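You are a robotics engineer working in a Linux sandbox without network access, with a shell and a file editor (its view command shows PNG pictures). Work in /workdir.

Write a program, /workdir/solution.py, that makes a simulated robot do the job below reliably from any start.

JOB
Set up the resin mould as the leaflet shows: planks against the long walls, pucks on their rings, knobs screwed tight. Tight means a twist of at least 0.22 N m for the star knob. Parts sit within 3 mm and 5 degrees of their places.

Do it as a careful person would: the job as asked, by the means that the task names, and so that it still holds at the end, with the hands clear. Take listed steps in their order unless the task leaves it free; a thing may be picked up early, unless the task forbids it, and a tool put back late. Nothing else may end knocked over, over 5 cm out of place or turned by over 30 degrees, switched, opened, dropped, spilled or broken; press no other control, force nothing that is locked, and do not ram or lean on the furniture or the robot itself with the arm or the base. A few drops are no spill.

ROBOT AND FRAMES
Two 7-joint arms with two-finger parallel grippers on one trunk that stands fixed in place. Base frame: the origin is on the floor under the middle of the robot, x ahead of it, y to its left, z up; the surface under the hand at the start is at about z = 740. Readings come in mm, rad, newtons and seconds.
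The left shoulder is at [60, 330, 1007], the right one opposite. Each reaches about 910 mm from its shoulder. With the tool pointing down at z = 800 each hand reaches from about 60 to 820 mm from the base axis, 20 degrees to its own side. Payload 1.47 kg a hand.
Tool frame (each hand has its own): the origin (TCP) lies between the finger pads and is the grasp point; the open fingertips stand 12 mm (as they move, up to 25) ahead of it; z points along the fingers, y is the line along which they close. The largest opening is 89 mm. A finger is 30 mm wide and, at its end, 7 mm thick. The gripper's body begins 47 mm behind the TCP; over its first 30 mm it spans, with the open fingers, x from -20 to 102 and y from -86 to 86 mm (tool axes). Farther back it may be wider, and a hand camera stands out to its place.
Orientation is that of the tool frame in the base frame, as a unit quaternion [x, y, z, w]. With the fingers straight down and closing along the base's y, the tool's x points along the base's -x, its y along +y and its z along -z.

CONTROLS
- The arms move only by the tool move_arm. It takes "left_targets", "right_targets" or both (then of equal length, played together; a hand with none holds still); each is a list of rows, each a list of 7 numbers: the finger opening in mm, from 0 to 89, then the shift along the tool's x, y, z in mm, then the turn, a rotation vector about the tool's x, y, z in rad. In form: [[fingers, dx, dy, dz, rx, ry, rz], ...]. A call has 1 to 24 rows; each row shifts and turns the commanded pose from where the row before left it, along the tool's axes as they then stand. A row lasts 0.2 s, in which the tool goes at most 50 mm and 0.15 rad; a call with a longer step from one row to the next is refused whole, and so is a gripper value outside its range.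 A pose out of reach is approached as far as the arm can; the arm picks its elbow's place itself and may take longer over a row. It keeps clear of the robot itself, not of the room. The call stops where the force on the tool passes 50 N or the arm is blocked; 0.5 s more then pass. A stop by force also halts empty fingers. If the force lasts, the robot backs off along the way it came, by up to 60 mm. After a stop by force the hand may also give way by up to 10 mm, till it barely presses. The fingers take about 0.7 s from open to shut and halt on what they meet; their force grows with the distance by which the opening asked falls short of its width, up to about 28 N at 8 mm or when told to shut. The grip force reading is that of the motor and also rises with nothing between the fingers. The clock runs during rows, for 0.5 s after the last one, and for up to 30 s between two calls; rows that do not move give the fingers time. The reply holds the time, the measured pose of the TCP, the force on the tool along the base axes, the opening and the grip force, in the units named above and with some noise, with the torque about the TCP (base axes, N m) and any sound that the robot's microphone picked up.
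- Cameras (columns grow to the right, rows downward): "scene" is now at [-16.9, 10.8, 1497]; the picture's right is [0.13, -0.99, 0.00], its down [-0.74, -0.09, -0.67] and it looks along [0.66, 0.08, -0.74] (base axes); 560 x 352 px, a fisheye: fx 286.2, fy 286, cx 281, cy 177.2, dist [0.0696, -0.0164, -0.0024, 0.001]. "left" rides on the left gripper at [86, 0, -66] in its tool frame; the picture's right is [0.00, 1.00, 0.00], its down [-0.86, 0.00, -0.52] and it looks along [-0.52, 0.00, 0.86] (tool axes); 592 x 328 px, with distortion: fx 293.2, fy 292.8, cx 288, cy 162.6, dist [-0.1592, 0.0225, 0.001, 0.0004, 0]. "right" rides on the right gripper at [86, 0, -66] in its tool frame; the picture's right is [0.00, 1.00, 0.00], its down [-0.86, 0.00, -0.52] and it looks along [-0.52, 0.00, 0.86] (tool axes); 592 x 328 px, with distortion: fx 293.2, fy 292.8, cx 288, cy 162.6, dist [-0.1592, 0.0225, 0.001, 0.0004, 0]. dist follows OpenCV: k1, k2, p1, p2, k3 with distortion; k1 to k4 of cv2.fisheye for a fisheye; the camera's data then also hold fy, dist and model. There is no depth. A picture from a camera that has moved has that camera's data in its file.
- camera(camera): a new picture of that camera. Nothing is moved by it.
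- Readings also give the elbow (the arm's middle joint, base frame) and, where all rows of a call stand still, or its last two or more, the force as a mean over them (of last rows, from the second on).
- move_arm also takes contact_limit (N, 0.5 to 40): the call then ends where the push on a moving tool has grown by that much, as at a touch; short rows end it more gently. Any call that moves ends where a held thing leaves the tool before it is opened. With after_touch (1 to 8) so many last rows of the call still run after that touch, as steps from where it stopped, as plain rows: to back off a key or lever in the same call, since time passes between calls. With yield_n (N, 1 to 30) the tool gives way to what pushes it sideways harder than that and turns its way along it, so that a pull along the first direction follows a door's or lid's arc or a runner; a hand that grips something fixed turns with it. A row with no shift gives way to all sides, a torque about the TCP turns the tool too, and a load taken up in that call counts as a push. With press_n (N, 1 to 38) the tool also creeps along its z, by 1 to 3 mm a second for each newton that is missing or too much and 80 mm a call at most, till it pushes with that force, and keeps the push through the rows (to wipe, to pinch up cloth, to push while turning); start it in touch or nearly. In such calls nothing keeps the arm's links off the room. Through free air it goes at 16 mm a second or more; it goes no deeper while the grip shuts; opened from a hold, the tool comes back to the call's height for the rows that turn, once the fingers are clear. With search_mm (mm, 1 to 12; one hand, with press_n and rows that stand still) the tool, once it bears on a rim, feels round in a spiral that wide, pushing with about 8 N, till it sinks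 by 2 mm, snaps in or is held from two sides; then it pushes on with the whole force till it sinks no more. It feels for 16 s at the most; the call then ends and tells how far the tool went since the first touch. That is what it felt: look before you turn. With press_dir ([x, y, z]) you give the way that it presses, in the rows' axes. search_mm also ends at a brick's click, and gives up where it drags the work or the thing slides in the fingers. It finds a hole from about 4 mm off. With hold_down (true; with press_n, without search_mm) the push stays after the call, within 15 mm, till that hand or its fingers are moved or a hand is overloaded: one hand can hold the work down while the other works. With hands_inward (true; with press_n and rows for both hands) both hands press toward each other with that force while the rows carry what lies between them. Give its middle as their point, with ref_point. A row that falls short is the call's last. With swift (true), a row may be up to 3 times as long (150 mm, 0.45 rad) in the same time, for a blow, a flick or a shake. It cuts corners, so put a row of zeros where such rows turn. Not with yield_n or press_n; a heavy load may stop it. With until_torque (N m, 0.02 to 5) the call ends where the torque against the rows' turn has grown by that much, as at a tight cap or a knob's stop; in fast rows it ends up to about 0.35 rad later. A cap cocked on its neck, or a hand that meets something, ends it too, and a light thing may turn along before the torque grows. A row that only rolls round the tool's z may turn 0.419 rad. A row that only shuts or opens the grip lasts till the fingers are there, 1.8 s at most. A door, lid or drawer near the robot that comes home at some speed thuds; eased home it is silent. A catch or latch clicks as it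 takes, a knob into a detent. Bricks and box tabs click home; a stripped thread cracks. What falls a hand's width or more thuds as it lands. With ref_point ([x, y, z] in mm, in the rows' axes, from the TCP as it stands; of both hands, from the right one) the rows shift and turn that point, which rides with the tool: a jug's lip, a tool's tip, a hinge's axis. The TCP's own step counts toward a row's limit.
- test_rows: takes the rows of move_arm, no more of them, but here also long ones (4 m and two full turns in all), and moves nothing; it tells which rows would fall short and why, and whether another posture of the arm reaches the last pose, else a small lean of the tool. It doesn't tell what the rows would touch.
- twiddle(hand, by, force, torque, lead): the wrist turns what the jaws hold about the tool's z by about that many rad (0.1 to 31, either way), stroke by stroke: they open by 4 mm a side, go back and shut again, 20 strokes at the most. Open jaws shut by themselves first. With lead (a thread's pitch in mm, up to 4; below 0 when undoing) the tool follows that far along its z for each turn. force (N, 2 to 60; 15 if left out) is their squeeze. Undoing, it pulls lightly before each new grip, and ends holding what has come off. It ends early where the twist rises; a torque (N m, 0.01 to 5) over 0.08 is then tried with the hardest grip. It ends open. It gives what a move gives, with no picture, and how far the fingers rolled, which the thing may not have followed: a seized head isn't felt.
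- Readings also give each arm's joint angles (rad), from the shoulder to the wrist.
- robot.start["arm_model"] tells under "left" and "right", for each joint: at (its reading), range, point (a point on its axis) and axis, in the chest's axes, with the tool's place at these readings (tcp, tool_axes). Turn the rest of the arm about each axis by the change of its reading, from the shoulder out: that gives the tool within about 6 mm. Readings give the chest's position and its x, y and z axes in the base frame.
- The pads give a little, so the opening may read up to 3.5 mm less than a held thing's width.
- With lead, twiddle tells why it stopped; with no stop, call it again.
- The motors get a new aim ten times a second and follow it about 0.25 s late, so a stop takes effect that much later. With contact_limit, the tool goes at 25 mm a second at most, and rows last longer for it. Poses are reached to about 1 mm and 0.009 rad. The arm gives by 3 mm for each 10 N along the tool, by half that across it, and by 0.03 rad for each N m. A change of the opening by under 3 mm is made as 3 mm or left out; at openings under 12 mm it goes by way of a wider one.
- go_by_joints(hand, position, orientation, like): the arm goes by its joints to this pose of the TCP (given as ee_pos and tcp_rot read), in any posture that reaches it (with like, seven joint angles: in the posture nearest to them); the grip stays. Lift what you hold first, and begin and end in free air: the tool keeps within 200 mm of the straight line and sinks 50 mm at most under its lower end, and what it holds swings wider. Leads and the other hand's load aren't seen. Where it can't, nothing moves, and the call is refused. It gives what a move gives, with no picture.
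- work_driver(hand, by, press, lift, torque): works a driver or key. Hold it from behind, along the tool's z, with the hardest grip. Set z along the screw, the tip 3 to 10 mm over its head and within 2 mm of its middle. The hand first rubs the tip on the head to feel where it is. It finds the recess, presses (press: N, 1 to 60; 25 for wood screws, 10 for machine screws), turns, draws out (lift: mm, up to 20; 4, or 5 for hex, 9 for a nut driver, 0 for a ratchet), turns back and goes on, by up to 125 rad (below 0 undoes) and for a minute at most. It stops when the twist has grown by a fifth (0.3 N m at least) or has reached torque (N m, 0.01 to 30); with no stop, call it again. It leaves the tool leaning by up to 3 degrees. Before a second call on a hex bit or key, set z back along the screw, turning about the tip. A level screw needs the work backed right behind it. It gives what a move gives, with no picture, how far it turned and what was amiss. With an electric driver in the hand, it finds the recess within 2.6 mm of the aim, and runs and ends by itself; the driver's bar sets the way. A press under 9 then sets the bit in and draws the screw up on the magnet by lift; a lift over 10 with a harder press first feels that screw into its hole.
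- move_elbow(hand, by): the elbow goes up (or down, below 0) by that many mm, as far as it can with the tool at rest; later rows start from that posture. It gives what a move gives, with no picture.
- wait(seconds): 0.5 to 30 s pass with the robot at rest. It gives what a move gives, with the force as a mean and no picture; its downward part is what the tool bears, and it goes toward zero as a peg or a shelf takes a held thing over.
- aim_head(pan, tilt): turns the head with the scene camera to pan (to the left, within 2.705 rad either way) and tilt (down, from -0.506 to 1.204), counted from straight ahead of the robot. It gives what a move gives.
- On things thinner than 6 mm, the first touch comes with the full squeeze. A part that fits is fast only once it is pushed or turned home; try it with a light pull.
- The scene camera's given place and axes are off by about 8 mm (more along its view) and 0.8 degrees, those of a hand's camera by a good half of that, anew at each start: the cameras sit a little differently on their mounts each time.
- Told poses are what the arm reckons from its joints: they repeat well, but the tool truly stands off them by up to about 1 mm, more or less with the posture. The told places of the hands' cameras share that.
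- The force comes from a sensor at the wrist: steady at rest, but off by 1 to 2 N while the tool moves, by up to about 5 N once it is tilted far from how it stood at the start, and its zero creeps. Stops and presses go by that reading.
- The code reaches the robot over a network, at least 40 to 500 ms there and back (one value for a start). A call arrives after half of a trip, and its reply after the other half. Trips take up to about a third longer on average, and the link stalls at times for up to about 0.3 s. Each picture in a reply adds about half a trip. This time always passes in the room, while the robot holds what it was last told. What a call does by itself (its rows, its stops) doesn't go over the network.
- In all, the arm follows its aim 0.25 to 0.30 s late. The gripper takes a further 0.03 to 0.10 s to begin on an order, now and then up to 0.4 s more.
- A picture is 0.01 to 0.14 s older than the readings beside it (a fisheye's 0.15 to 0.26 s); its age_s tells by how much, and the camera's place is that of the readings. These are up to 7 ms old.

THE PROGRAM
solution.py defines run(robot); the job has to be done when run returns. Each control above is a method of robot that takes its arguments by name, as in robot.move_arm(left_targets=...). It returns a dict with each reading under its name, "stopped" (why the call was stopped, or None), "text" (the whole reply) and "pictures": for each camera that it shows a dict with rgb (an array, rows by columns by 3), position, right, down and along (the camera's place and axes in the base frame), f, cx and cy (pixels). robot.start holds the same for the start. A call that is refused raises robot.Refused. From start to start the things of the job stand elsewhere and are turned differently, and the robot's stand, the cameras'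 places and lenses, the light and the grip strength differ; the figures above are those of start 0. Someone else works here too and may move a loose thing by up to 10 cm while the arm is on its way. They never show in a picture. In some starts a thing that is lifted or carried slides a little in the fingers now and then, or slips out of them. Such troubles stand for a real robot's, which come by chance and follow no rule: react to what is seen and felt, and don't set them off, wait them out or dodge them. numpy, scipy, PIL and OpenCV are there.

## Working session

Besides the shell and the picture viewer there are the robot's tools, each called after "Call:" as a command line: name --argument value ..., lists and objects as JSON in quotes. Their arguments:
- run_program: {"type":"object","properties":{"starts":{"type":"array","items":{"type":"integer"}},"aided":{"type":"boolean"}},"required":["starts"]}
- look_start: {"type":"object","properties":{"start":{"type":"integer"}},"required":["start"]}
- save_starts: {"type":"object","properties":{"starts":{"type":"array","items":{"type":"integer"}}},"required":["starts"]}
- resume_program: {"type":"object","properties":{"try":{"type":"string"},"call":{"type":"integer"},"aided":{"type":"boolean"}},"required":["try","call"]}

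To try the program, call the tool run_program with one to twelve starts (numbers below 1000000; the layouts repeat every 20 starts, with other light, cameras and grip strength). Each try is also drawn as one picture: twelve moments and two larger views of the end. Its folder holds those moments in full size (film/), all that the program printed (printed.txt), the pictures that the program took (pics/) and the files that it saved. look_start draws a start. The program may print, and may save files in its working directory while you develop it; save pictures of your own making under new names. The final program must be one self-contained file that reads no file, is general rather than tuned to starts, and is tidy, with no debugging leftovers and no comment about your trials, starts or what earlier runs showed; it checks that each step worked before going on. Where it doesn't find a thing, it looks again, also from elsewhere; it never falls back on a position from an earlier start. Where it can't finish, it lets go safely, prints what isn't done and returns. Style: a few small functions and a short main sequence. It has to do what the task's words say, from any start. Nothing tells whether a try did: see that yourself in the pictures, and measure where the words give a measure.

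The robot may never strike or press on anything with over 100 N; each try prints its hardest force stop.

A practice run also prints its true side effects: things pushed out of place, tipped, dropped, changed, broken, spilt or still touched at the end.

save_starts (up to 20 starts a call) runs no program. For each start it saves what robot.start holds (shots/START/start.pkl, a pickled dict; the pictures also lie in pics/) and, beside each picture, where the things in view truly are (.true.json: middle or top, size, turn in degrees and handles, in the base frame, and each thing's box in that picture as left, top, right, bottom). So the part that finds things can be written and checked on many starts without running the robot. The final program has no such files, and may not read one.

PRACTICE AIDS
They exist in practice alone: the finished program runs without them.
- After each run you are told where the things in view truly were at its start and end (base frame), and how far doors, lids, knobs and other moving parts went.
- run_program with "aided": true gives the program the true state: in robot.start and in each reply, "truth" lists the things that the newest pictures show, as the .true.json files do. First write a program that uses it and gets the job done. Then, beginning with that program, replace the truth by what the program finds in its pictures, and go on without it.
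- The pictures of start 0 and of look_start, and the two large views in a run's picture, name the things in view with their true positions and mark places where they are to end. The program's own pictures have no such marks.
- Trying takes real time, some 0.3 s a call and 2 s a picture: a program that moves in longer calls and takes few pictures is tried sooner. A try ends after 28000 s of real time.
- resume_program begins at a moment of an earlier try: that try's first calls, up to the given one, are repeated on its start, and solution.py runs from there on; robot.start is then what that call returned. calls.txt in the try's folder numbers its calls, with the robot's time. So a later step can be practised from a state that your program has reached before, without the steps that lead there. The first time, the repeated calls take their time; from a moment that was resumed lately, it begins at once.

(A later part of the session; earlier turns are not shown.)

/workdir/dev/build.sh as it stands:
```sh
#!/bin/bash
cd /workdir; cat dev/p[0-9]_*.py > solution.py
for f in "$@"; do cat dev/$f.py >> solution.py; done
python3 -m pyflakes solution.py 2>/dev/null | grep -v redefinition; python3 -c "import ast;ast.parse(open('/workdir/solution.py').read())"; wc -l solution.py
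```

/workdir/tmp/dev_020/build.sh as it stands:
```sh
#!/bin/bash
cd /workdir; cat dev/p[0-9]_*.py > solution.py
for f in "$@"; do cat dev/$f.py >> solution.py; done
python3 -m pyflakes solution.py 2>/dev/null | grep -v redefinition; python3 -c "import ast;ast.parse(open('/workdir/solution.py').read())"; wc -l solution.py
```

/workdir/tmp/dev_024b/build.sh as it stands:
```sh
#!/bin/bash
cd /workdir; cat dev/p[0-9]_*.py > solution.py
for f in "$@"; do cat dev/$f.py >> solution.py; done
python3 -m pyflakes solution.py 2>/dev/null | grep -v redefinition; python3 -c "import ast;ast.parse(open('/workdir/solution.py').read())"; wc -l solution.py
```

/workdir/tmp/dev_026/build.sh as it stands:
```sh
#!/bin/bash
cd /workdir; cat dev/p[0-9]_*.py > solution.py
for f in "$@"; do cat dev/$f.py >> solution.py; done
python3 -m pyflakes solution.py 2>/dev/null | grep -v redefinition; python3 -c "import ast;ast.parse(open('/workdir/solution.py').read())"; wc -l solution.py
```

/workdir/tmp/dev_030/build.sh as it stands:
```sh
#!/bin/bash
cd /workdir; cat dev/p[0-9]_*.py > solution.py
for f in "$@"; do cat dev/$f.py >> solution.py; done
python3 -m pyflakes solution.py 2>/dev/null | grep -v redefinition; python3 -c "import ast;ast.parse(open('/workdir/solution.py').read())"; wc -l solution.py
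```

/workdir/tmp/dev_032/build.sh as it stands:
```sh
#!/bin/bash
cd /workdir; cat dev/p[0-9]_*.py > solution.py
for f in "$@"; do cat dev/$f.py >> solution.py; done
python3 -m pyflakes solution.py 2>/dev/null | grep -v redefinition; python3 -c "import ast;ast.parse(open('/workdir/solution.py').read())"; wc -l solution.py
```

```bash
cd /workdir; dev/build.sh; cat dev/p1_*.py dev/p2_*.py
```

```text
1546 solution.py
"""Sets up the resin mould: walls, planks, bow tie, pucks, clamp bars and star knobs, in the leaflet's order.

Lengths are in mm and angles in degrees. A pose is a 4x4 matrix. A part's frame lies in the middle of its
underside, x along its length. The hand's frame is the tool's, turned so that z points up to the wrist.
"""
from contextlib import suppress
from dataclasses import dataclass, field, replace
from functools import cached_property
from itertools import islice, product, starmap

import cv2
import numpy as np
from numpy.linalg import inv, norm
from scipy import ndimage
from scipy.spatial.transform import Rotation

TABLE = 740.0


class Trouble(Exception):
    """An attempt at a step failed."""


# ---------------------------------------------------------------- poses and boxes

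def frame(x=0.0, y=0.0, z=0.0, yaw=0.0, pitch=0.0, roll=0.0):
    pose = np.eye(4)
    pose[:3, :3] = Rotation.from_euler("ZYX", [yaw, pitch, roll], degrees=True).as_matrix()
    pose[:3, 3] = x, y, z
    return pose


def numbers(pose):
    """The arguments of frame() that give this pose."""
    return np.r_[pose[:3, 3], Rotation.from_matrix(pose[:3, :3]).as_euler("ZYX", degrees=True)]


def apply(pose, points):
    return np.asarray(points, float) @ pose[:3, :3].T + pose[:3, 3]


def wrap(angle):
    return (angle + 180.0) % 360.0 - 180.0


def unit(vectors):
    return vectors / (norm(vectors, axis=-1, keepdims=True) + 1e-12)


def box(x0, x1, y0, y1, z0, z1):
    """A box, as the matrix that maps the cube from -1 to 1 onto it."""
    middle = frame((x0 + x1) / 2, (y0 + y1) / 2, (z0 + z1) / 2)
    return middle @ np.diag([abs(x1 - x0) / 2, abs(y1 - y0) / 2, abs(z1 - z0) / 2, 1])


def gap(some, others):
    """The least distance between two sets of boxes, below 0 where they overlap."""
    a, b = np.broadcast_arrays(np.array(some)[:, None], np.array(others)[None])
    sides = np.concatenate([a[..., :3, :3], b[..., :3, :3]], -1).swapaxes(-1, -2)
    crossed = np.cross(sides[..., :3, None, :], sides[..., None, 3:, :]).reshape(*a.shape[:2], 9, 3)
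    axes = unit(np.concatenate([sides, crossed + 1e-6], -2))
    apart = np.abs(axes @ (a - b)[..., :3, 3:]).sum(-1) - np.abs(axes @ sides.swapaxes(-1, -2)).sum(-1)
    return apart.max(-1).min()


def hidden(points, eye, boxes):
    """Which of the points a box hides from the eye."""
    result = np.zeros(len(points), bool)
    for to_cube in map(inv, boxes):
        start = apply(to_cube, eye)
        step = apply(to_cube, points) - start + 1e-9
        low, high = (-1 - start) / step, (1 - start) / step
        enter, leave = np.minimum(low, high).max(1), np.maximum(low, high).min(1)
        result |= (enter < leave) & (enter < 0.995) & (leave > 0)
    return result


def tip_reach(opening):
    """How far the fingertips stand ahead of the grasp point."""
    return np.sqrt(55.0 ** 2 - (opening / 2 - 9) ** 2) - 30


def hand_boxes(opening):
    """Pads, finger backs, knuckles and links, then the gripper's body and its camera."""
    pad, tip = opening / 2, -tip_reach(opening)
    finger = [(15, 0, 7, 0, 38), (12, 7, 13.5, 10, 38), (15, 0, 18, 38, 55), (9, 18, 52, 54, 95)]
    boxes = [box(-x, x, side * (pad + y0), side * (pad + y1), tip + z0, tip + z1)
             for x, y0, y1, z0, z1 in finger for side in (1, -1)]
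    return np.array(boxes + [box(-22, 32, -56, 56, 47, 80), box(-56, 40, -56, 56, 78, 250),
                             box(70, 104, -18, 18, 58, 110)])


# ---------------------------------------------------------------- the parts

def rectangle(length, width):
    return np.array([(1, -1), (1, 1), (-1, 1), (-1, -1)]) * (length / 2, width / 2)


def circle(radius, x=0.0, y=0.0, lobes=0.0):
    angle = np.linspace(0, 2 * np.pi, 48, endpoint=False)
    return (radius + lobes * np.cos(6 * angle))[:, None] * np.c_[np.cos(angle), np.sin(angle)] + (x, y)


def plank_outline(right, left):
    """The straight edge, and the live edge with its widths at even steps to the right and left of the pocket."""
    stations = np.linspace(119.3, 10.5, len(right))
    return np.vstack([[(119.3, -26)], np.c_[stations, right], [(14.7, 7.3), (-14.7, 7.3)],
                      np.c_[-stations[::-1], left], [(-119.3, -26)]])


@dataclass(eq=False)
class Kind:
    name: str
    outline: np.ndarray         # of the top face, anticlockwise
    height: float
    colour: tuple               # ranges of purple, blue and brightness against the table's green; one set or two
    turn: int = 180             # the least turn that leaves it unchanged
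    foot: float = 0.0           # the height at which its sides end
    plain: bool = True          # whether its sides have the colour of its top
    holes: list = field(default_factory=list)           # outlines on its top
    hub: list = field(default_factory=list)             # outlines on its underside
    lie: np.ndarray = field(default_factory=frame)      # its pose in the part's frame
    stands_as: "Kind" = None                            # what it is before it falls over

    @property
    def half(self):
        return self.outline.max(0)

    def fallen(self, name, lie, turn=360, hub=()):
        return replace(self, name=name, lie=lie, turn=turn, hub=list(hub), stands_as=self)


RED = (0.58, 9), (-9, -0.15), (-9, 9)
WHITE = (0.15, 0.65), (-0.33, 0.15), (0.2, 9)
BLACK = (0.15, 0.75), (-0.3, 0.3), (-9, 0.1)
BRASS = (-9, 0.1), (-9, -0.4), (-9, 9)
SLOT = np.array([(132.5, 6), (132.5, 2), (119.5, 2), (119.5, 6)])
GROOVE = np.array([(82.5, 144.5), (69.5, 144.5), (69.5, 132.5)])
GROOVES = np.vstack([GROOVE, GROOVE[::-1] * (-1, 1), -GROOVE, GROOVE[::-1] * (1, -1)])
RINGS = [circle(14.5, x, -6) for x in (68, -68)]
BASE = Kind("base", rectangle(240, 320), 18, WHITE, plain=False, holes=[GROOVES, rectangle(139, 239)])
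LEAFLET = Kind("leaflet", rectangle(420, 30), 0, WHITE)
LONG_WALL = Kind("long wall", np.vstack([[(144, -6), (144, 6)], SLOT, SLOT[::-1] * (-1, 1), [(-144, 6), (-144, -6)]]),
                 41.3, RED, turn=360)
SHORT_WALL = Kind("short wall", rectangle(147, 12), 41.3, RED)
PALE_PLANK = Kind("pale plank", plank_outline([15, 14.3, 13.6, 15.6, 18.6, 21, 25.8, 26.2, 25.6, 26],
                                              [25.4, 24.6, 20.7, 19.2, 19.1, 18.3, 18.5, 19.3, 18.7, 19]),
                  20, ((0.1, 0.55), (-0.9, -0.22), (0.33, 9)), turn=360, plain=False, holes=RINGS)
DARK_PLANK = Kind("dark plank", plank_outline([18.6, 19.8, 19.1, 19, 19.1, 18.6, 19.8, 21.7, 24.1, 26],
                                              [25.5, 26.4, 26, 24.5, 21.5, 17.2, 15, 13.7, 13.3, 15]),
                  20, ((0.25, 0.9), (-1.0, -0.18), (-9, 0.4)), turn=360, plain=False, holes=RINGS)
BOW_TIE = Kind("bow tie", np.array([(36, -14), (36, 14), (0, 6), (-36, 14), (-36, -14), (0, -6)]), 16,
               ((0.45, 9), (-9, -0.3), (-9, 0.5)))
PUCK = Kind("puck", circle(13.3), 17, ((-9, 9), (0.35, 9), (-9, 9)), turn=15, foot=0.8)
BAR = Kind("clamp bar", rectangle(244, 28), 14, ((0.22, 0.65), (-0.2, 0.2), (0.05, 9)), plain=False,
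           holes=[circle(4.8, x) for x in (105, -105)])
KNOB = Kind("star knob", circle(15.9, lobes=-1.7), 21, BLACK + BRASS, turn=60, foot=8.0, holes=[circle(5.15)[4::8]])
WALLS, PLANKS = (LONG_WALL, SHORT_WALL), (PALE_PLANK, DARK_PLANK)
LYING = [Kind("lying " + wall.name, rectangle(2 * wall.half[0], 41.5), 11.5, RED, turn=360, stands_as=wall)
         for wall in WALLS]         # a lying wall's top faces along its y
PUCK_ON_SIDE = PUCK.fallen("puck on its side", frame(z=14, pitch=90) @ frame(z=-8.5))
KNOB_ON_LOBE = KNOB.fallen("tipped star knob", frame(-11, 0, 6.8, pitch=49) @ frame(yaw=30))
KNOB_ON_LOBES = KNOB.fallen("tilted star knob", frame(-9.5, 0, 5.9, pitch=41))
KNOB_ON_SIDE = KNOB.fallen("star knob on its side", frame(z=16, pitch=90) @ frame(z=-14.5, yaw=30), hub=[circle(8)])
UPTURNED_KNOB = KNOB.fallen("upturned star knob", frame(z=21, pitch=180), turn=60, hub=[circle(8), *KNOB.holes])
FALLEN = LYING + [PUCK_ON_SIDE, KNOB_ON_LOBE, KNOB_ON_LOBES, KNOB_ON_SIDE, UPTURNED_KNOB]
STUDS = [(x, y) for x in (105, -105) for y in (68, -68)]
STUD_TOP = 81.0
TABLE_TOP = box(0, 2000, -2000, 2000, 0, TABLE)


@dataclass(eq=False)
class Part:
    kind: Kind
    pose: np.ndarray
    score: float = 1.0                              # how well the pictures showed it
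    fitted: list = field(default_factory=list)      # parts that sit in it, with poses in its frame

    @property
    def upright(self):
        return self.kind.stands_as or self.kind

    def is_raised(self):
        return self.pose[2, 3] > TABLE + 5

    def is_at(self, other):
        return self.upright is other.upright and norm((self.pose - other.pose)[:3, 3]) < 22

    def members(self):
        return [self] + [Part(part.kind, self.pose @ part.pose) for part in self.fitted]

    def area(self, margin=0.0):
        """The corners of its place on the table."""
        return apply(self.pose, np.c_[rectangle(*2 * (self.kind.half + margin)), np.zeros(4)])[:, :2]

    def covers(self, point):
        return cv2.pointPolygonTest(self.area().astype(np.float32), tuple(point), False) > 0

    def clashes_with(self, other):
        """Whether the other part's middle would lie inside this one."""
        level = abs(other.pose[2, 3] - self.pose[2, 3]) < 3
        return level and other.kind is not LEAFLET and self.covers(other.pose[:2, 3])

    def lies_within(self, outline):
        """How far its corners lie inside an outline."""
        return min(cv2.pointPolygonTest(outline.astype(np.float32), tuple(corner), True) for corner in self.area())

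    def rests_on(self, boxes):
        """Whether it lies on one of the boxes, the table or a flat thing on that; a stud is too thin to bear it."""
        broad = [b for b in boxes if norm(b[:3, 0]) > 5]
        return -3 < self.pose[2, 3] - TABLE < 24 or (self.is_raised() and gap(self.boxes(), broad + [TABLE_TOP]) < 13)

    def boxes(self):
        x, y = self.kind.half
        if self.kind is LEAFLET:
            facing = frame(yaw=0 if self.pose[:2, 1] @ self.pose[:2, 3] > 0 else 180)
            return [self.pose @ facing @ frame(0, -y, 0, roll=-22) @ box(-x, x, 0, 6, 0, 300)]
        boxes = [self.kind.lie @ box(-x, x, -y, y, 0, self.kind.height)]
        if self.kind is BASE:
            boxes += [box(x - 4, x + 4, y - 4, y + 4, 0, STUD_TOP) for x, y in STUDS]
        return list(self.pose @ np.array(boxes + boxes_of(self.fitted)))


def boxes_of(parts):
    return [b for part in parts for b in part.boxes()]


# ---------------------------------------------------------------- seeing

ON_TABLE = np.array([4, 4, 0, 2.5, 0, 0])       # how far a first guess at a pose may be off, in frame()'s terms
MOUNT = np.array([4, 4, 4, 0.6, 0.6, 0.6])
MOUNT_GUESSES = [frame()] + [frame(*guess) for guess in np.random.default_rng(0).normal(size=(11, 6)) * MOUNT]


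def camera_pose(data):
    pose = frame(*data["position"])
    pose[:3, :3] = Rotation.from_matrix(np.c_[data["right"], data["down"], data["along"]]).as_matrix()
    return pose


def sample(image, pixels):
    pixels = pixels.astype(np.float32)
    return cv2.remap(image, pixels[..., 0], pixels[..., 1], cv2.INTER_CUBIC, borderMode=cv2.BORDER_REPLICATE)


class Picture:
    def __init__(self, data, pose, hand=None, opening=0.0):
        self.data, self.pose, self.hand = data, pose, hand
        self.rgb = data["rgb"].astype(np.float32)
        self.light = 330 * (self.rgb / 255) ** 1.5
        self.fingers = [] if hand is None else list(hand @ hand_boxes(opening)[:8])

    def project(self, points, shift=np.eye(4)):
        """The pixels of points, with the camera shifted on its mount."""
        local, k = apply(inv(self.pose @ shift), points), self.data["dist"]
        flat = local[..., :2] / np.maximum(local[..., 2:], 1e-3)
        r2 = np.clip((flat ** 2).sum(-1, keepdims=True), 1e-12, 100)
        if self.data["model"] == "fisheye":
            angle = np.arctan(np.sqrt(r2))
            flat = flat * angle * np.polyval([*k[::-1], 1], angle ** 2) / np.sqrt(r2)
        else:
            skew = np.array([k[3], k[2]])
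            flat = flat * (np.polyval([k[4], k[1], k[0], 1], r2) + 2 * (flat @ skew)[..., None]) + r2 * skew
        return flat * (self.data["f"], self.data["fy"]) + (self.data["cx"], self.data["cy"])

    def sees(self, points, boxes=()):
        pixels = self.project(points)
        seen = ((pixels > 3) & (pixels < np.array(self.rgb.shape[1::-1]) - 4)).all(1)
        seen[seen] = ~hidden(points[seen], self.pose[:3, 3], self.fingers + list(boxes))
        return seen

    def tones(self, blur):
        """How purple, blue and bright each pixel is."""
        logs = np.log(cv2.GaussianBlur(self.rgb, (0, 0), blur) + 2)
        return logs @ np.array([(1, -2, 1), (-1, 0, 1), (1 / 3, 1 / 3, 1 / 3)]).T

    @cached_property
    def green(self):
        """Where the table shows: it is the least purple thing in sight, whatever the camera's colour cast."""
        purple, blue, bright = self.tones(2.0).transpose(2, 0, 1)
        lit = bright > np.log(35)
        table = lit & (purple < np.percentile(purple[lit], 2) + 0.1)
        usual = np.median(purple[table]), np.median(blue[table])
        purple, blue, _ = self.tones(0.9).transpose(2, 0, 1)
        return lit & (purple < usual[0] + 0.2) & (np.abs(blue - usual[1]) < 0.25)

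    def is_green(self, points):
        return ndimage.map_coordinates(self.green, self.project(points).T[::-1], order=0)

    @cached_property
    def colours(self):
        """The tones of each pixel against those of the table around it."""
        tones = self.tones(0.6)
        sums = np.dstack([tones, np.ones(tones.shape[:2])]) * self.green[..., None]
        sums = cv2.GaussianBlur(sums, (0, 0), 40) + 0.02 * sums.mean((0, 1)) + 1e-9
        return tones - sums[..., :3] / sums[..., 3:]

    def shows(self, kind, points):
        """How well the picture has the kind's colour at these points, from 0 to 1."""
        low, high = np.reshape(np.transpose(kind.colour), (2, -1, 1, 1, 3))
        match = np.clip(0.5 + np.minimum(self.colours - low, high - self.colours).min(3).max(0) / 0.1, 0, 1)
        return ndimage.map_coordinates(match, self.project(points).T[::-1], order=1)

    def edge_profiles(self, pixels, normals, reach):
        """The strength of edges across each pixel, at half-pixel steps up to reach on either side."""
        across = np.arange(-reach - 0.5, reach + 0.6, 0.5)[:, None] * normals[:, None]
        along = normals[:, None, ::-1] * (1, -1)
        strip = sum(sample(self.light, pixels[:, None] + across + step * along) for step in (-1.2, 0, 1.2)) / 3
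        return norm(strip[:, 2:] - strip[:, :-2], axis=2)


def rim(outline, spacing):
    """Evenly spread points on an outline and its directions there."""
    corners = np.vstack([outline, outline[:1]])
    lengths = np.r_[0, np.cumsum(norm(np.diff(corners, axis=0), axis=1))]
    count = round(lengths[-1] / spacing)
    stations = (np.arange(count) + 0.5) * lengths[-1] / count
    side = np.searchsorted(lengths, stations) - 1
    directions = unit(corners[side + 1] - corners[side])
    return corners[side] + (stations - lengths[side])[:, None] * directions, directions


def visible_edges(picture, part, boxes):
    """Points on the part's edges that the picture should show and their directions, in the part's frame."""
    points, directions, spacing = [], [], 3.0 if part.kind.half[1] > 100 else 1.5
    for kind, pose in [(part.kind, part.kind.lie)] + [(other.kind, other.pose) for other in part.fitted]:
        eye = apply(inv(part.pose @ pose), picture.pose[:3, 3])
        tops, bottoms = product([kind.outline] + kind.holes, [kind.height]), product(kind.hub, [0])
        for outline, z in (kind.outline, kind.foot), *tops, *bottoms:
            at, along = rim(outline, spacing)
            facing = ((eye[:2] - at) * along[:, ::-1] * (1, -1)).sum(1) > 0.15 * abs(eye[2])
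            shown = (facing & (outline is kind.outline or z == 0)) | ((eye[2] > z) == (z == kind.height))
            points.append(apply(pose, np.c_[at, np.full(len(at), z)])[shown])
            directions.append(along[shown] @ pose[:3, :2].T)
    points, directions = np.vstack(points), np.vstack(directions)
    seen = picture.sees(apply(part.pose, points), boxes)
    return points[seen], directions[seen]


def edge_evidence(picture, part, state, boxes, reach):
    """For points on a part's edges: the edge profile across each, by how many pixels each entry of the state
    shifts it, and whether it runs along the part."""
    def pixels(state, points):
        return picture.project(apply(part.pose @ frame(*state[:6]), points), frame(*state[6:]))

    points, directions = visible_edges(picture, replace(part, pose=part.pose @ frame(*state[:6])), boxes)
    at = pixels(state, points)
    normals = unit(pixels(state, points + 0.1 * directions) - at)[:, ::-1] * (1, -1)
    slopes = [((pixels(state + 0.01 * step, points) - at) * normals).sum(1) / 0.01 for step in np.eye(12)]
    profiles = picture.edge_profiles(at, normals, reach) if len(at) else np.zeros((0, 4 * reach + 1))
    return profiles, np.array(slopes).T, np.abs(directions[:, 0]) > 0.7


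def best_guess(profiles, slopes, weights, spread):
    """The state that lays most model edges on edges of the picture, by a narrowing random search."""
    random, best = np.random.default_rng(0), np.zeros(12)
    rows, middle = random.choice(len(profiles), 300, p=weights), profiles.shape[1] // 2
    for scale in (1.3, 0.7, 0.35, 0.18, 0.08):
        smooth = ndimage.gaussian_filter1d(profiles / (profiles + 20), 0.5 + 3 * scale, axis=1)
        smooth[:, [0, -1]] = 0
        guesses = best + random.normal(size=(2500, 12)) * spread * scale
        columns = np.clip(np.rint(2 * guesses @ slopes[rows].T).astype(int) + middle, 0, 2 * middle)
        best = guesses[(smooth[rows, columns].mean(1) - 0.002 * ((guesses / spread) ** 2).sum(1)).argmax()]
    return best


def align(pictures, part, spread, boxes=(), mount=np.zeros(6)):
    """Fits a part's edges to pictures. Gives its pose, the share of its edges found and the camera's shift."""
    state, spread, share = np.zeros(12), np.r_[spread, mount] + 1e-4, 0.0
    for reach in (40, 3, 2, 2, 2):
        evidence = [edge_evidence(picture, part, state, boxes, reach) for picture in pictures]
        profiles, slopes, lengthwise = map(np.concatenate, zip(*evidence))
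        if len(profiles) < 15:
            return part.pose, 0.0, np.eye(4)
        votes = 1 / (np.where(lengthwise, lengthwise.sum(), (~lengthwise).sum()) + 20)
        if reach == 40:
            state = best_guess(profiles, slopes, votes / votes.sum(), spread)
            continue
        peak = profiles[:, 1:-1].argmax(1) + 1
        before, top, after = (profiles[np.arange(len(peak)), peak + i] for i in (-1, 0, 1))
        offset = (peak + 0.5 * (before - after) / np.minimum(before - 2 * top + after, -1e-6)) / 2 - reach
        sharp = (top >= np.maximum(before, after)) & (top > 5)
        offset, change = np.where(sharp, offset, 0), np.zeros(12)
        trust = 60 * len(pictures) * votes * sharp * top / (top + 20)
        for _ in range(5):
            weight = trust / (1 + ((offset - slopes @ change) / (0.2 * reach)) ** 2)
            change = np.linalg.solve(slopes.T * weight @ slopes + np.diag(spread ** -2),
                                     slopes.T * weight @ offset - state / spread ** 2)
        state = state + change
        share = np.average(sharp & (np.abs(offset - slopes @ change) < 1.0), weights=votes)
    return part.pose @ frame(*state[:6]), share, frame(*state[6:])


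def beside(outline, distance, z):
    """Points at a height that lie a distance outside an outline."""
    points, directions = rim(outline, 4.0)
    return np.c_[points + distance * directions[:, ::-1] * (1, -1), np.full(len(points), z)]


def colour_fit(pictures, part, boxes):
    """How much better the pictures show a part's colour on it than on the ground around it, 1 at best."""
    on, around = [], []
    for picture, member in product(pictures, part.members()):
        kind, fallen = member.kind, member.kind in FALLEN
        inner = [beside(kind.outline, -3, kind.height + 0.5 - 5 * fallen)] + [beside(o, -2, 2) for o in kind.hub]
        inner, outer = apply(member.pose @ kind.lie, np.vstack(inner)), apply(member.pose, beside(kind.outline, 5, 1))
        on.extend(picture.shows(kind, inner[picture.sees(inner, boxes if fallen else boxes + part.boxes())]))
        around.extend(picture.shows(kind, outer[picture.sees(outer, boxes + part.boxes())]))
    return sum(on) / (len(on) + 1) - sum(around) / (len(around) + 1)


def is_reversed(pictures, part, boxes):
    """Whether a part is a long wall whose top is notched on the side that its pose takes to be plain."""
    contrast = 0.0
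    for picture, end in product(pictures, (1, -1) if part.kind is LONG_WALL else ()):
        points = apply(part.pose, list(product((126 * end, 113 * end), (4, -4), [LONG_WALL.height])))
        if picture.sees(points, boxes).all():
            at_slot, beside_slot = sample(picture.rgb, picture.project(points).reshape(2, 2, 2))
            contrast += norm(at_slot - beside_slot, axis=1) @ (-1, 1)
    return contrast > 15


def refine(pictures, part, boxes, aslant=False):
    """Fits a resting part to pictures, whichever way it is turned. Gives it anew, with a score for the fit."""
    half = part.kind.half
    spread = ON_TABLE * (1.3, 1.3, 0, max(1, 150 / half[0]), 0, 0)
    spread += aslant * np.r_[0, 0, 8, 0, np.clip(150 / half, 4, 12)]

    def fit(turn, pitch):
        turned = Part(part.kind, part.pose @ frame(yaw=turn, pitch=pitch))
        for scale in (1, 1, 0.4) if aslant else (1,):
            turned.pose, share, _ = align(pictures, turned, scale * spread, boxes)
        return replace(turned, score=(share + colour_fit(pictures, turned, boxes)) / 2)

    turns = range(0, part.kind.turn, 30 if half[0] < 20 else 180)
    pitches = (0, -18, 18) if aslant and half[0] > 20 else (0,)
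    best = max(starmap(fit, product(turns, pitches)), key=lambda fit: fit.score)
    return replace(best, pose=best.pose @ frame(yaw=180 * is_reversed(pictures, best, boxes)))


def table_outline(picture):
    """The corners of the green table top."""
    green = ndimage.binary_opening(picture.green, iterations=2)
    _, labels, stats, _ = cv2.connectedComponentsWithStats(green.astype(np.uint8))
    green &= stats[labels, cv2.CC_STAT_AREA] > 500
    cells = np.mgrid[0:1400:5, -1200:1200:5, TABLE:TABLE + 1].reshape(3, -1).T
    cells = cells[picture.sees(cells)]
    column, row = np.rint(picture.project(cells)).astype(int).T
    if green[row, column].sum() < 1000:
        raise Trouble("the table is not in sight")
    return cv2.convexHull(cells[green[row, column], :2].astype(np.float32))[:, 0]


class Finder:
    """Lays pictures onto a grid on the table and finds parts there by their colour and outline."""

    def __init__(self, pictures, area, known=(), boxes=(), level=TABLE):
        self.pictures, self.step = pictures, 3.0 if pictures[0].hand is None else 2.0
        corner = area.min(0) - 240
        grid = np.zeros(((area.max(0) + 240 - corner) / self.step).astype(int), np.uint8)
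        cv2.fillConvexPoly(grid, ((area - corner) / self.step)[:, ::-1].astype(np.int32), 1)
        self.shape, self.index = grid.shape, np.flatnonzero(grid)
        self.cells = np.c_[np.argwhere(grid) * self.step + corner, np.full(len(self.index), level)]
        self.free = np.ones(len(self.cells), bool)
        self.seen = [picture.sees(self.cells + (0, 0, 15), boxes) for picture in pictures]
        for part in known:
            self.strike_out(part)

    def strike_out(self, part):
        self.free &= (np.abs(apply(inv(part.pose), self.cells)[:, :2]) > part.kind.half + 3).any(1)
        if part.kind in (BASE, LEAFLET) and self.pictures[0].hand is None:
            self.free &= ~hidden(self.cells, self.pictures[0].pose[:3, 3], part.boxes())

    def template(self, kind, yaws):
        """The grid steps to probes inside and outside the outline at each turn, and the probes' weights."""
        points, directions = rim(kind.outline, max(4.0, kind.half[0] / 20))
        outward = directions[:, ::-1] * (1, -1)
        weights = 1 + np.abs(outward[:, 0]) * (kind.half[0] / kind.half[1] - 1) / 4
        depth = np.resize([4, max(4, kind.half.min() / 8)], len(points))[:, None] * outward
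        probes = np.vstack([points - depth, points + 1.5 * depth]) / self.step
        steps = [np.rint(probes @ frame(yaw=yaw)[:2, :2].T).astype(int) @ (self.shape[1], 1) for yaw in yaws]
        return steps, np.r_[weights, -0.6 * weights] / weights.sum()

    def find(self, kind, count, yaws=()):
        levels, match = np.linspace(kind.foot, kind.height, 3) if kind.plain else [kind.height], 0.0045
        for picture, seen in zip(self.pictures, self.seen):
            match += seen * np.min([picture.shows(kind, self.cells + (0, 0, z)) for z in levels], axis=0)
        match /= sum(self.seen) + 0.01
        grid, found = np.full(np.prod(self.shape), 0.3, np.float32), []
        yaws = yaws or np.arange(0, kind.turn, min(260 / kind.half[0], 15))
        steps, weights = self.template(kind, yaws)
        while len(found) < count and (match * self.free > 0.5).any():
            grid[self.index] = np.where(self.free, match, 0.3)
            starts = np.flatnonzero(match * self.free > 0.5)
            starts = np.random.default_rng(0).permutation(starts)[:2500]
            scores = np.array([grid[self.index[starts, None] + step] @ weights for step in steps])
            if scores.max() < 0.45:
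                break
            yaw, start = np.unravel_index(scores.argmax(), scores.shape)
            found.append(Part(kind, frame(*self.cells[starts[start]], yaws[yaw]), score=scores.max()))
            self.strike_out(found[-1])
        for picture, seen in zip(self.pictures, self.seen):
            seen &= ~hidden(self.cells + (0, 0, 15), picture.pose[:3, 3], boxes_of(found))
        return found


def fit_mount(pictures, base, mount):
    """Fits the base and a hand camera's mount to its pictures. Gives the share of edges found and both poses."""
    def remount(mount):
        for picture in pictures:
            picture.pose = picture.hand @ mount
        return mount

    remount(mount)
    found = Finder(pictures, base.area(55)).find(BASE, 1, [numbers(base.pose)[3]])
    pose, outline = (found + [base])[0].pose, replace(BASE, holes=[])
    for kind, spread in (outline, 1), (outline, 0.6), (BASE, 0.4), (BASE, 0.4):
        pose, share, shift = align(pictures, Part(kind, pose), ON_TABLE * (spread, spread, 0, 0.4, 0, 0), mount=MOUNT)
        mount = remount(mount @ shift)
    return share, pose, mount
```

```bash
cd /workdir; cat dev/p3_*.py dev/p4_*.py dev/p5_*.py
```

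```text
# ---------------------------------------------------------------- the arms

FLIP = np.diag([1.0, -1.0, -1.0, 1.0])
ELBOW_UP = [-0.6, -0.5, 0.0, 2.4, 0.0, 1.25, 0.0]       # the joints of either arm at rest


class Hand:
    """One arm with its gripper and camera."""

    def __init__(self, robot, side):
        self.robot, self.side, self.sign = robot, side, 1 if side == "left" else -1
        self.shoulder = np.add(robot.start["chest position"], robot.start["arm_model"][side]["point"][0])
        self.read(robot.start)
        self.grip, self.way = 89.0, None        # the opening asked for, and the plan for the part that it holds
        self.given_mount = inv(self.pose) @ camera_pose(robot.start["pictures"][side])
        self.mount = self.given_mount

    def read(self, reply):
        tool = frame(*reply[self.side + "_ee_pos"])
        tool[:3, :3] = Rotation.from_quat(reply[self.side + "_tcp_rot"]).as_matrix()
        self.pose = tool @ FLIP
        self.joints = np.array(reply[self.side + "_joint angles"])
        self.opening = reply[self.side + "_opening"]
        self.force = np.array(reply[self.side + "_ft_force"])
        self.torque = np.array(reply[self.side + "_torque"])
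        return reply["stopped"]

    def bearing(self, pose):
        x, y = pose[:2, 3] - self.shoulder[:2]
        return np.degrees(np.arctan2(y, x))

    def twist(self, pose):
        """The turn of the last joint: 0 with the camera pointing away from the shoulder."""
        return wrap(np.degrees(np.arctan2(pose[1, 0], pose[0, 0])) - self.bearing(pose))

    def slack(self, pose):
        """How far a pose lies within the arm's stretch and the wrist's ranges, below 0 if it is out of reach."""
        up = pose[:3, 2]
        wrist = pose[:3, 3] + 247 * up - self.shoulder
        wrist -= 76 * unit(wrist - up * (wrist @ up))
        span, out = norm(wrist), unit(wrist * (1, 1, 0))
        spread = np.arccos(np.clip((351 ** 2 + span ** 2 - 298 ** 2) / (2 * 351 * span), -1, 1))
        bend = np.degrees(np.arctan2(up[2], -up @ out) + np.arcsin(wrist[2] / span) - spread) - 12.7
        return min(643 - span, span - 200, 2 * (bend - 12), 2 * (162 - abs(self.twist(pose))))

    def follow(self, poses, **options):
        """Passes through the poses, one a row, and tells why it stopped early."""
        rows = []
        for before, after in zip([self.pose] + poses, poses):
            step = FLIP @ inv(before) @ after @ FLIP
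            rows.append(np.r_[self.grip, step[:3, 3], Rotation.from_matrix(step[:3, :3]).as_rotvec()].tolist())
        for first in range(0, len(rows), 24):
            stopped = self.read(self.robot.move_arm(**{self.side + "_targets": rows[first:first + 24]}, **options))
            if stopped:
                return stopped
        return None

    def path(self, start, end, step=40.0, turn=7.5):
        """Poses on the straight way between two, turning the way round that the last joint allows."""
        twist = self.twist(start)
        if start is self.pose:
            last = np.degrees(self.joints[6]) * self.sign
            twist = last + wrap(twist - last)
        change = numbers(end) - numbers(start)
        change[3] = self.twist(end) + self.bearing(end) - twist - self.bearing(start)
        count = int(max(norm(change[:3]) / step, norm(change[3:]) / turn)) + 1
        return [frame(*numbers(start) + change * (i + 1) / count) for i in range(count)]

    def move(self, pose, step=40.0, turn=7.5, **options):
        return self.follow(self.path(self.pose, pose, step, turn), **options)

    def press(self, poses):
        """Passes through the poses while it bears down with 5 N."""
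        down = FLIP[:3, :3] @ self.pose[:3, :3].T @ (0, 0, -1)
        return self.follow(poses, press_n=5, press_dir=down.tolist())

    def straighten(self, rest):
        """Brings the elbow back over the line from shoulder to hand, where the arm reaches best."""
        if np.abs(self.joints - ELBOW_UP).max() > 0.3:
            turn = Rotation.from_matrix((rest @ FLIP)[:3, :3]).as_quat()
            with suppress(self.robot.Refused):
                self.read(self.robot.go_by_joints(hand=self.side, position=rest[:3, 3].tolist(),
                                                  orientation=turn.tolist(), like=ELBOW_UP))

    def set_fingers(self, opening):
        self.grip = float(opening)
        self.follow([self.pose])

    def boxes(self):
        return list(self.pose @ hand_boxes(self.opening))

    def look(self):
        self.read(self.robot.wait(seconds=0.5))
        data = self.robot.camera(camera=self.side)["pictures"][self.side]
        pose = self.pose.copy()
        pose[:3, :3] = (camera_pose(data) @ inv(self.given_mount))[:3, :3]
        return Picture(data, pose @ self.mount, pose, self.opening)


# ---------------------------------------------------------------- choosing a grasp

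# For each kind: how high above its underside the fingers may end, and how far from its middle they may hold it.
HOLDS = {LONG_WALL: ((14, 24), (0, 45, 92)), SHORT_WALL: ((12, 22), (8, 25)), PALE_PLANK: ((3,), (0,)),
         DARK_PLANK: ((3,), (0,)), BOW_TIE: ((2.5,), (0,)), PUCK: ((2.5,), (0, 6, 12)), BAR: ((2,), (32,)),
         KNOB: ((6,), (0,)), LYING[0]: ((2,), (-30, -55)), LYING[1]: ((2,), (-45,)),
         PUCK_ON_SIDE: ((8,), (0, 6, -6, 11, -11)), KNOB_ON_SIDE: ((10,), (0, 6, -6)), UPTURNED_KNOB: ((2,), (0,)),
         KNOB_ON_LOBE: ((9,), (0,)), KNOB_ON_LOBES: ((9,), (0,))}
WIDTHS = {BOW_TIE: 19, PUCK: 28, PUCK_ON_SIDE: 28, KNOB: 32, KNOB_ON_SIDE: 35.5, UPTURNED_KNOB: 32,
          KNOB_ON_LOBE: 35.5, KNOB_ON_LOBES: 33.5}
TILTS = 0, 10, 20, 30, 40
CARRY = 97.0                # the height over the table at which a carried part clears the studs
HANDOVERS = [(0, frame(465, 0, TABLE + 160, yaw, roll=42) @ frame(z=-6)) for yaw in (0, 180)]
# How a small fallen part is set down to stand, or at least to lie nearer to standing.
ROLLS = {PUCK_ON_SIDE: frame(z=16, pitch=-45) @ frame(z=-14), UPTURNED_KNOB: frame(z=19, pitch=-85) @ frame(z=-6.5),
         KNOB_ON_SIDE: KNOB_ON_LOBE.lie @ inv(KNOB_ON_SIDE.lie), KNOB_ON_LOBE: inv(KNOB_ON_LOBE.lie),
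         KNOB_ON_LOBES: inv(KNOB_ON_LOBES.lie)}


@dataclass
class Plan:
    cost: float
    hand: Hand
    part: Part
    grasp: np.ndarray       # the hand's pose in the part's frame
    opening: float          # of the fingers before they grasp; 0 if they only drag the part
    start: np.ndarray       # the part's pose before and after, in the turn that suits the grasp
    goal: np.ndarray
    final: bool = True


def width(kind, grasp=np.eye(4)):
    """How wide a part is between the fingers; one that lies on its side may also be held by its two faces."""
    return kind.height if abs(grasp[0, 1]) > 0.7 else WIDTHS.get(kind, 2 * kind.half[1])


def grasps(kind):
    """Poses of the hand on a part, each with a cost; a tilted hand reaches farther."""
    floors, offsets = HOLDS[kind]
    flips = range(0, 360, 90 if kind in (PUCK_ON_SIDE, KNOB_ON_SIDE) else 180 if kind.turn == 360 else 360)
    for flip, floor, offset, tilt in product(flips, floors, offsets, (-35,) * (kind is UPTURNED_KNOB) + TILTS):
        middle, angle = (floor + kind.height) / 2, np.radians(abs(tilt))
        to_tip = (middle - floor - 15 * np.sin(angle)) / np.cos(angle)
        grasp = frame(yaw=flip) @ frame(offset, 0, middle, pitch=-tilt)
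        grasp = grasp @ frame(z=tip_reach(width(kind, grasp)) - to_tip)
        if to_tip > -3:
            yield abs(tilt) / 10 + 0.5 * floors.index(floor) + 2 * offsets.index(offset), grasp


def fingertips(height, heading, tilt):
    """The pose of the hand whose closed fingertips reach down to a height."""
    return frame(z=height + 15 * np.sin(np.radians(tilt)), yaw=heading, pitch=-tilt) @ frame(z=tip_reach(0))


def raised(pose, height):
    return frame(z=height) @ pose


def leaned(pose, angle, pivot):
    """A wall's pose when it leans to one side about a line at this height."""
    return pose @ frame(z=pivot + abs(angle) / 10, roll=angle) @ frame(z=-pivot)


def hover(pose, grasp):
    """The hand's pose when it carries a part over this pose."""
    droop = min(130 * abs(pose[2, 0]), 60)
    return raised(pose, max(TABLE + CARRY + droop - pose[2, 3], 42)) @ grasp


def best_turn(hand, step, pose, grasp, opening, obstacles, sweep=0):
    """Of a pose's turns by a step, the one in which the hand is most at ease, with its cost."""
    options = [(np.inf, pose)]
    for turn in range(0, 360, step):
        turned = pose @ frame(yaw=turn)
        at = turned @ grasp
        swung = [turned @ frame(yaw=yaw) @ grasp for yaw in {-sweep, sweep}]
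        slack = min(map(hand.slack, swung + [hover(turned, grasp)]))
        boxes = at @ hand_boxes(opening)
        if slack > 4 and gap(boxes[:4], [TABLE_TOP]) > 0 and gap(boxes[4:], [TABLE_TOP]) > 8:
            room, across = gap(boxes, obstacles), -hand.sign * hand.bearing(at)
            cost = max(0, 35 - slack) / 4 + max(0, 6 - room) ** 2 / 3 + (abs(hand.twist(at)) / 110) ** 2
            options.append((cost + 3 * max(0, across - 64) if room > -3 else np.inf, turned))
    return min(options, key=lambda option: option[0])


def cheapest(plans):
    return min((way for way in plans if way.cost < np.inf), key=lambda way: way.cost, default=None)


def plan(hands, part, goals, obstacles):
    """The cheapest way to take a part to one of the goals in one grasp, or None. Each goal comes with a cost."""
    kind, plans = part.kind, []
    takes = [(12, 0, 0), (7, 0, 1.5)] + ([(14, 9, 12), (14, -9, 12)] if kind in WALLS else [])
    for hand, (cost, grasp) in product(hands, grasps(kind)):
        cost += norm((hand.pose - part.pose)[:2, 3]) / 300

        def take(margin, lean, penalty):
            opening = width(kind, grasp) + margin
            effort, start = best_turn(hand, kind.turn, leaned(part.pose, lean, 28), grasp, opening, obstacles)
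            return Plan(cost + effort + penalty, hand, part, grasp, opening, start, start)

        way = cheapest(starmap(take, takes))
        for extra, goal in goals if way else ():
            if goals is HANDOVERS and min((goal @ grasp)[0, 0], goal[1, 2] * hand.sign) < 0:
                continue        # a hand gives a wall from its own side, with its camera ahead
            sweep = 36 if kind is KNOB and goal[2, 3] > TABLE + 65 else 0
            effort, end = best_turn(hand, kind.turn, goal, grasp, width(kind, grasp) + 7, obstacles, sweep)
            plans.append(replace(way, cost=way.cost + effort + extra, goal=end))
    return cheapest(plans)


def plan_lift(hands, part, obstacles):
    return plan(hands, part, [(0, frame(x, 0, 55) @ part.pose) for x in (0, -40)], obstacles)


def plan_with_rest(hands, part, goals, obstacles, places):
    """The first leg of the cheapest way to a goal that sets the part down once and grasps it anew."""
    def legs():
        for place in places[:160]:
            first = plan(hands, part, [(0, place)], obstacles)
            second = first and plan(hands, Part(part.kind, place), goals, obstacles)
            if second:
                yield replace(first, cost=first.cost + second.cost, final=False)

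    return cheapest(islice(legs(), 6))


def plan_pull(hands, part, shift, obstacles):
    """The cheapest way to shift a part under closed fingertips, or None."""
    plans = []
    for hand, tilt in product(hands, TILTS[:4]):
        tips = fingertips(part.kind.height, 0, tilt)
        cost, start = best_turn(hand, 30, part.pose, tips, 0, obstacles)
        if hand.slack(shift @ start @ tips) > 10 and gap(shift @ start @ tips @ hand_boxes(0), obstacles) > 0:
            plans.append(Plan(cost + tilt, hand, part, tips, 0.0, start, shift @ start))
    return cheapest(plans)


def plan_drag(hands, part, obstacles, ground):
    """The shortest pull that leaves room to grasp a part, or None; lengthwise if the part may topple."""
    def room(pose):
        return gap(Part(part.kind, raised(pose, 3)).boxes(), obstacles)

    drags = product((15, 30, 55, 90, 130, 180), (0, 180, 90, 270, 45, 135, 225, 315))
    for distance, heading in sorted(drags, key=lambda drag: part.kind in WALLS and drag[1] % 180 > 0):
        direction = unit((part.pose @ frame(yaw=heading))[:3, 0] * (1, 1, 0))
        shifts = [frame(*direction * d) for d in np.linspace(0, distance, 10)]
        moved, rooms = Part(part.kind, shifts[-1] @ part.pose), [room(shift @ part.pose) for shift in shifts]
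        if moved.lies_within(ground) > 10 and min(rooms) > min(rooms[0], 2) - 1:
            lift, pull = plan_lift(hands, moved, obstacles), plan_pull(hands, part, shifts[-1], obstacles)
            if lift and lift.cost < 14 and pull:
                return pull
    return None


# ---------------------------------------------------------------- the bench

STOCK = {LONG_WALL: 2, SHORT_WALL: 2, PALE_PLANK: 1, DARK_PLANK: 1, BAR: 2, LEAFLET: 1, BOW_TIE: 1, PUCK: 4, KNOB: 4}

LEVELS = 0, 18, 38, 53, 69      # what a part may lie on: the table, the base, a plank, a wall or a bar


class Bench:
    """The robot's hands and what it knows of the table and the things on it."""

    def __init__(self, robot):
        self.robot, self.hands = robot, [Hand(robot, side) for side in ("left", "right")]
        self.table = self.base = self.scene = None
        self.head_shift = np.eye(4)
        self.loose = []         # things that are not fitted
        self.phantoms = []      # what looked like a part from afar and wasn't there at a close look
        self.misses = 0         # how many grasps in a row have failed

    def other(self, hand):
        return self.hands[hand is self.hands[0]]

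    def obstacles(self, but=None):
        base = replace(self.base, fitted=[part for part in self.base.fitted if part is not but])
        return boxes_of(part for part in [base] + self.loose if part is not but)

    def travel(self, hand, pose, load=()):
        """Takes a hand from one raised pose to another, in reach and off the leaflet. Tells whether it arrived."""
        leaflet, boxes = boxes_of(p for p in self.loose if p.kind is LEAFLET), np.array([*hand_boxes(89), *load])

        def route(back):
            stops = [frame(*back * unit((hand.shoulder - end[:3, 3])[:2]), abs(back) / 5) @ end
                     for end in (hand.pose, pose) if back]
            return [p for leg in zip([hand.pose] + stops, stops + [pose]) for p in hand.path(*leg)]

        def margin(poses):
            room = min(gap(p @ boxes, leaflet) for p in poses) if leaflet else np.inf
            return min(room - 15, *map(hand.slack, poses), 0)

        if hand.follow(max(map(route, (0, 60, 120, 180, -80, -160)), key=margin)):
            raise Trouble(f"the {hand.side} hand was stopped on its way")
        if norm(hand.pose[:3, 3] - pose[:3, 3]) > 6:
            hand.move(pose)
        return norm(hand.pose[:3, 3] - pose[:3, 3]) < 15

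    def park(self, hand):
        rest = frame(340, 520 * hand.sign, 1000, 35 * hand.sign)
        if norm(hand.pose[:3, 3] - rest[:3, 3]) > 20:
            self.travel(hand, rest)
        hand.straighten(rest)

    def overview(self):
        """Takes a picture of the whole table, with both hands out of the way."""
        for hand in self.hands:
            self.park(hand)
        self.robot.wait(seconds=0.5)
        data = self.robot.camera(camera="scene")["pictures"]["scene"]
        self.scene = Picture(data, camera_pose(data) @ self.head_shift)

    def find_base(self):
        """The pose of the empty base in the overview."""
        for base in Finder([self.scene], self.table).find(BASE, 1):
            pose = align([self.scene], base, ON_TABLE)[0]
            return pose @ frame(yaw=0 if pose[0, 0] > 0 else 180)
        raise Trouble("the base is not in sight")

    def fit_base(self, picture, shift, spreads):
        """The base with its parts, fitted to a picture from a shifted pose, with the share of its edges found."""
        base = replace(self.base, pose=self.base.pose @ shift)
        for spread in spreads:
            base.pose, base.score, _ = align([picture], base, ON_TABLE * spread, boxes_of([base] + self.loose))
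        return base

    def track_base(self, picture, shifts=(0,)):
        """Follows the base to where a picture clearly shows it, and tells whether it does."""
        base = self.fit_base(picture, frame(), [0.4])
        if base.score < 0.7 or len(shifts) > 1:
            fits = [self.fit_base(picture, frame(x, y), [2, 0.5]) for x, y in product(shifts, shifts)]
            base = max([replace(base, score=base.score + 0.12)] + fits, key=lambda fit: fit.score)
        seen = base.score > 0.7 or base.score + colour_fit([picture], base, boxes_of(self.loose)) > 1
        self.base.pose = base.pose if seen else self.base.pose
        return seen

    def survey(self):
        """Finds the loose things anew in the overview. One that doesn't show stays where it was last seen, and so do
        walls, whose tops look like their bottoms."""
        before, self.loose = self.loose, [part for part in self.loose if part.is_raised() or part.upright in WALLS]
        known, boxes = [self.base] + self.loose + self.phantoms, boxes_of(self.hands + self.loose)
        finder = Finder([self.scene], self.table, known, boxes)
        for kind, count in STOCK.items():
            count -= sum(part.upright is kind for part in self.loose + self.base.fitted)
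            found = finder.find(kind, count)
            unseen = [old for old in before if old.upright is kind and not any(map(old.is_at, found + self.loose))]
            self.loose += (found + unseen)[:max(count, 0)]

    def could_be(self, pictures, part, boxes):
        """Whether a part rests on something and hides a piece of the table in each picture."""
        core = apply(part.boxes()[0], list(product((-0.4, 0.4), repeat=3)))
        for picture in pictures:
            eye, middle = picture.pose[:3, 3], core.mean(0)
            x, y, _ = eye + (middle - eye) * (eye[2] - TABLE) / (eye[2] - middle[2])
            if cv2.pointPolygonTest(self.table, (x, y), False) < 0 or picture.is_green(core).mean() > 0.4:
                return False
        return part.rests_on(boxes)

    def spot(self, pictures, area, part):
        """The best fit of a part in an area: near its place or not, upright or fallen, flat or on other things."""
        others = [other for other in self.loose + self.base.members()[1:] if other is not part]
        alike = [other for other in others if other.kind.colour == part.kind.colour]
        kinds = [part.upright] + [kind for kind in FALLEN if kind.stands_as is part.upright]
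        boxes, best = self.obstacles(but=part), Part(part.kind, part.pose, score=0)

        def guesses():
            yield from product([part], {False, part.is_raised()})
            for level, kind in product(LEVELS, kinds):
                finder = Finder(pictures, area, alike if level else others, boxes, TABLE + level)
                found = [guess for guess in finder.find(kind, 2) if self.could_be(pictures, guess, boxes)]
                yield from product(found, {False, level > 0 and kind not in ROLLS})

        for count, (guess, aslant) in enumerate(guesses()):
            fit = refine(pictures, guess, boxes, aslant)
            fit.score -= 0.05 * (fit.kind in FALLEN) + 0.07 * aslant
            apart = all(gap(fit.boxes(), other.boxes()) > -9 for other in alike)
            if apart and fit.score > best.score and self.could_be(pictures, fit, boxes):
                best = fit
            doubtful = count == 0 and part.kind.half[0] > 60       # a long part also fits when shifted lengthwise
            if best.score > (0.75 if aslant else 0.8) and not doubtful:
                break
        return best if best.score > 0.55 else None

    def is_bare(self, part):
        """Whether the overview shows nothing but the table at a part's place."""
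        x, y = part.kind.half + 10
        return (~self.scene.is_green(apply(part.pose, np.mgrid[-x:x:5, -y:y:5, 0:1].reshape(3, -1).T))).sum() < 12

    def resting_places(self, part, in_base=True):
        """Free places for a part on the base's floor and on the table, the roomiest and nearest first."""
        kind, obstacles, rated = part.kind, self.obstacles(but=part), []
        for x, yaw in product((-25, 25), (90, -90)) if in_base and part.upright in WALLS else ():
            pose = self.base.pose @ frame(x, 0, BASE.height, yaw)
            if gap(Part(kind, raised(pose, 13)).boxes(), obstacles) > 12:
                rated.append((0, pose))
        for x, y, yaw in product(range(-260, 100, 60), range(-480, 481, 60), range(0, kind.turn, 45)):
            place = Part(kind, self.base.pose @ frame(x, y, 0, yaw))
            room = min(gap(place.boxes(), obstacles), place.lies_within(self.table) - 18)
            if room > 12:
                distance = norm(place.pose[:2, 3] - (350, self.base.pose[1, 3]))
                rated.append((distance + 6 * max(0, 50 - room) + 600 * (not self.is_bare(place)), place.pose))
        return [pose for _, pose in sorted(rated, key=lambda entry: entry[0])]

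    def view(self, hand, point, heading, tilt=0.0, distance=260.0):
        """A picture of a point, from as near to the wanted place as the arm reaches."""
        pose = frame(yaw=hand.bearing(frame(*point)) + heading, pitch=-tilt)
        pose[:3, 3] = point - apply(pose, apply(hand.mount, (0, 0, distance)))
        while hand.slack(pose) < 20 and norm(pose[:2, 3] - hand.shoulder[:2]) > 450:
            pose[:2, 3] -= 10 * unit(pose[:2, 3] - hand.shoulder[:2])
        self.travel(hand, pose)
        return hand.look()

    def calibrate(self, hand):
        """Finds how the hand's camera sits on its mount, and where exactly the base is."""
        views = (-135, 0, 0), (-50, 60, 0), (-50, -60, 0), (0, 0, 30), (60, -50, 0), (140, 50, 0)
        pictures = [self.view(hand, apply(self.base.pose, (-20, y, 18)), heading, tilt) for heading, y, tilt in views]
        self.park(hand)
        for guess in MOUNT_GUESSES:
            share, pose, mount = fit_mount(pictures, self.base, hand.given_mount @ guess)
            if share > 0.85:
                self.base.pose, hand.mount = pose, mount
                return
        raise Trouble(f"the {hand.side} camera's pictures of the base don't agree")

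    def calibrate_head(self):
        """Finds how the head's camera sits on its mount, from the base as the hands' cameras have measured it."""
        self.overview()
        scene, fits = self.scene, []
        rough = self.base.pose @ inv(self.find_base()) @ scene.pose
        for guess in MOUNT_GUESSES:
            scene.pose = rough @ guess
            _, share, shift = align([scene], self.base, np.zeros(6), mount=MOUNT * (1, 1, 3, 1, 1, 1))
            scene.pose = scene.pose @ shift
            fits.append((share + colour_fit([scene], self.base, []), scene.pose))
        scene.pose = max(fits, key=lambda fit: fit[0])[1]
        self.head_shift, self.table = inv(camera_pose(scene.data)) @ scene.pose, table_outline(scene)

    def get_ready(self):
        """Finds the table and the base, and calibrates all three cameras on the base."""
        self.robot.aim_head(pan=0.0, tilt=0.93)
        self.overview()
        self.table = table_outline(self.scene)
        self.base = Part(BASE, self.find_base())
        self.survey()
        for hand in self.hands:
            self.calibrate(hand)
        self.calibrate_head()
        self.loose = []
        self.survey()
```

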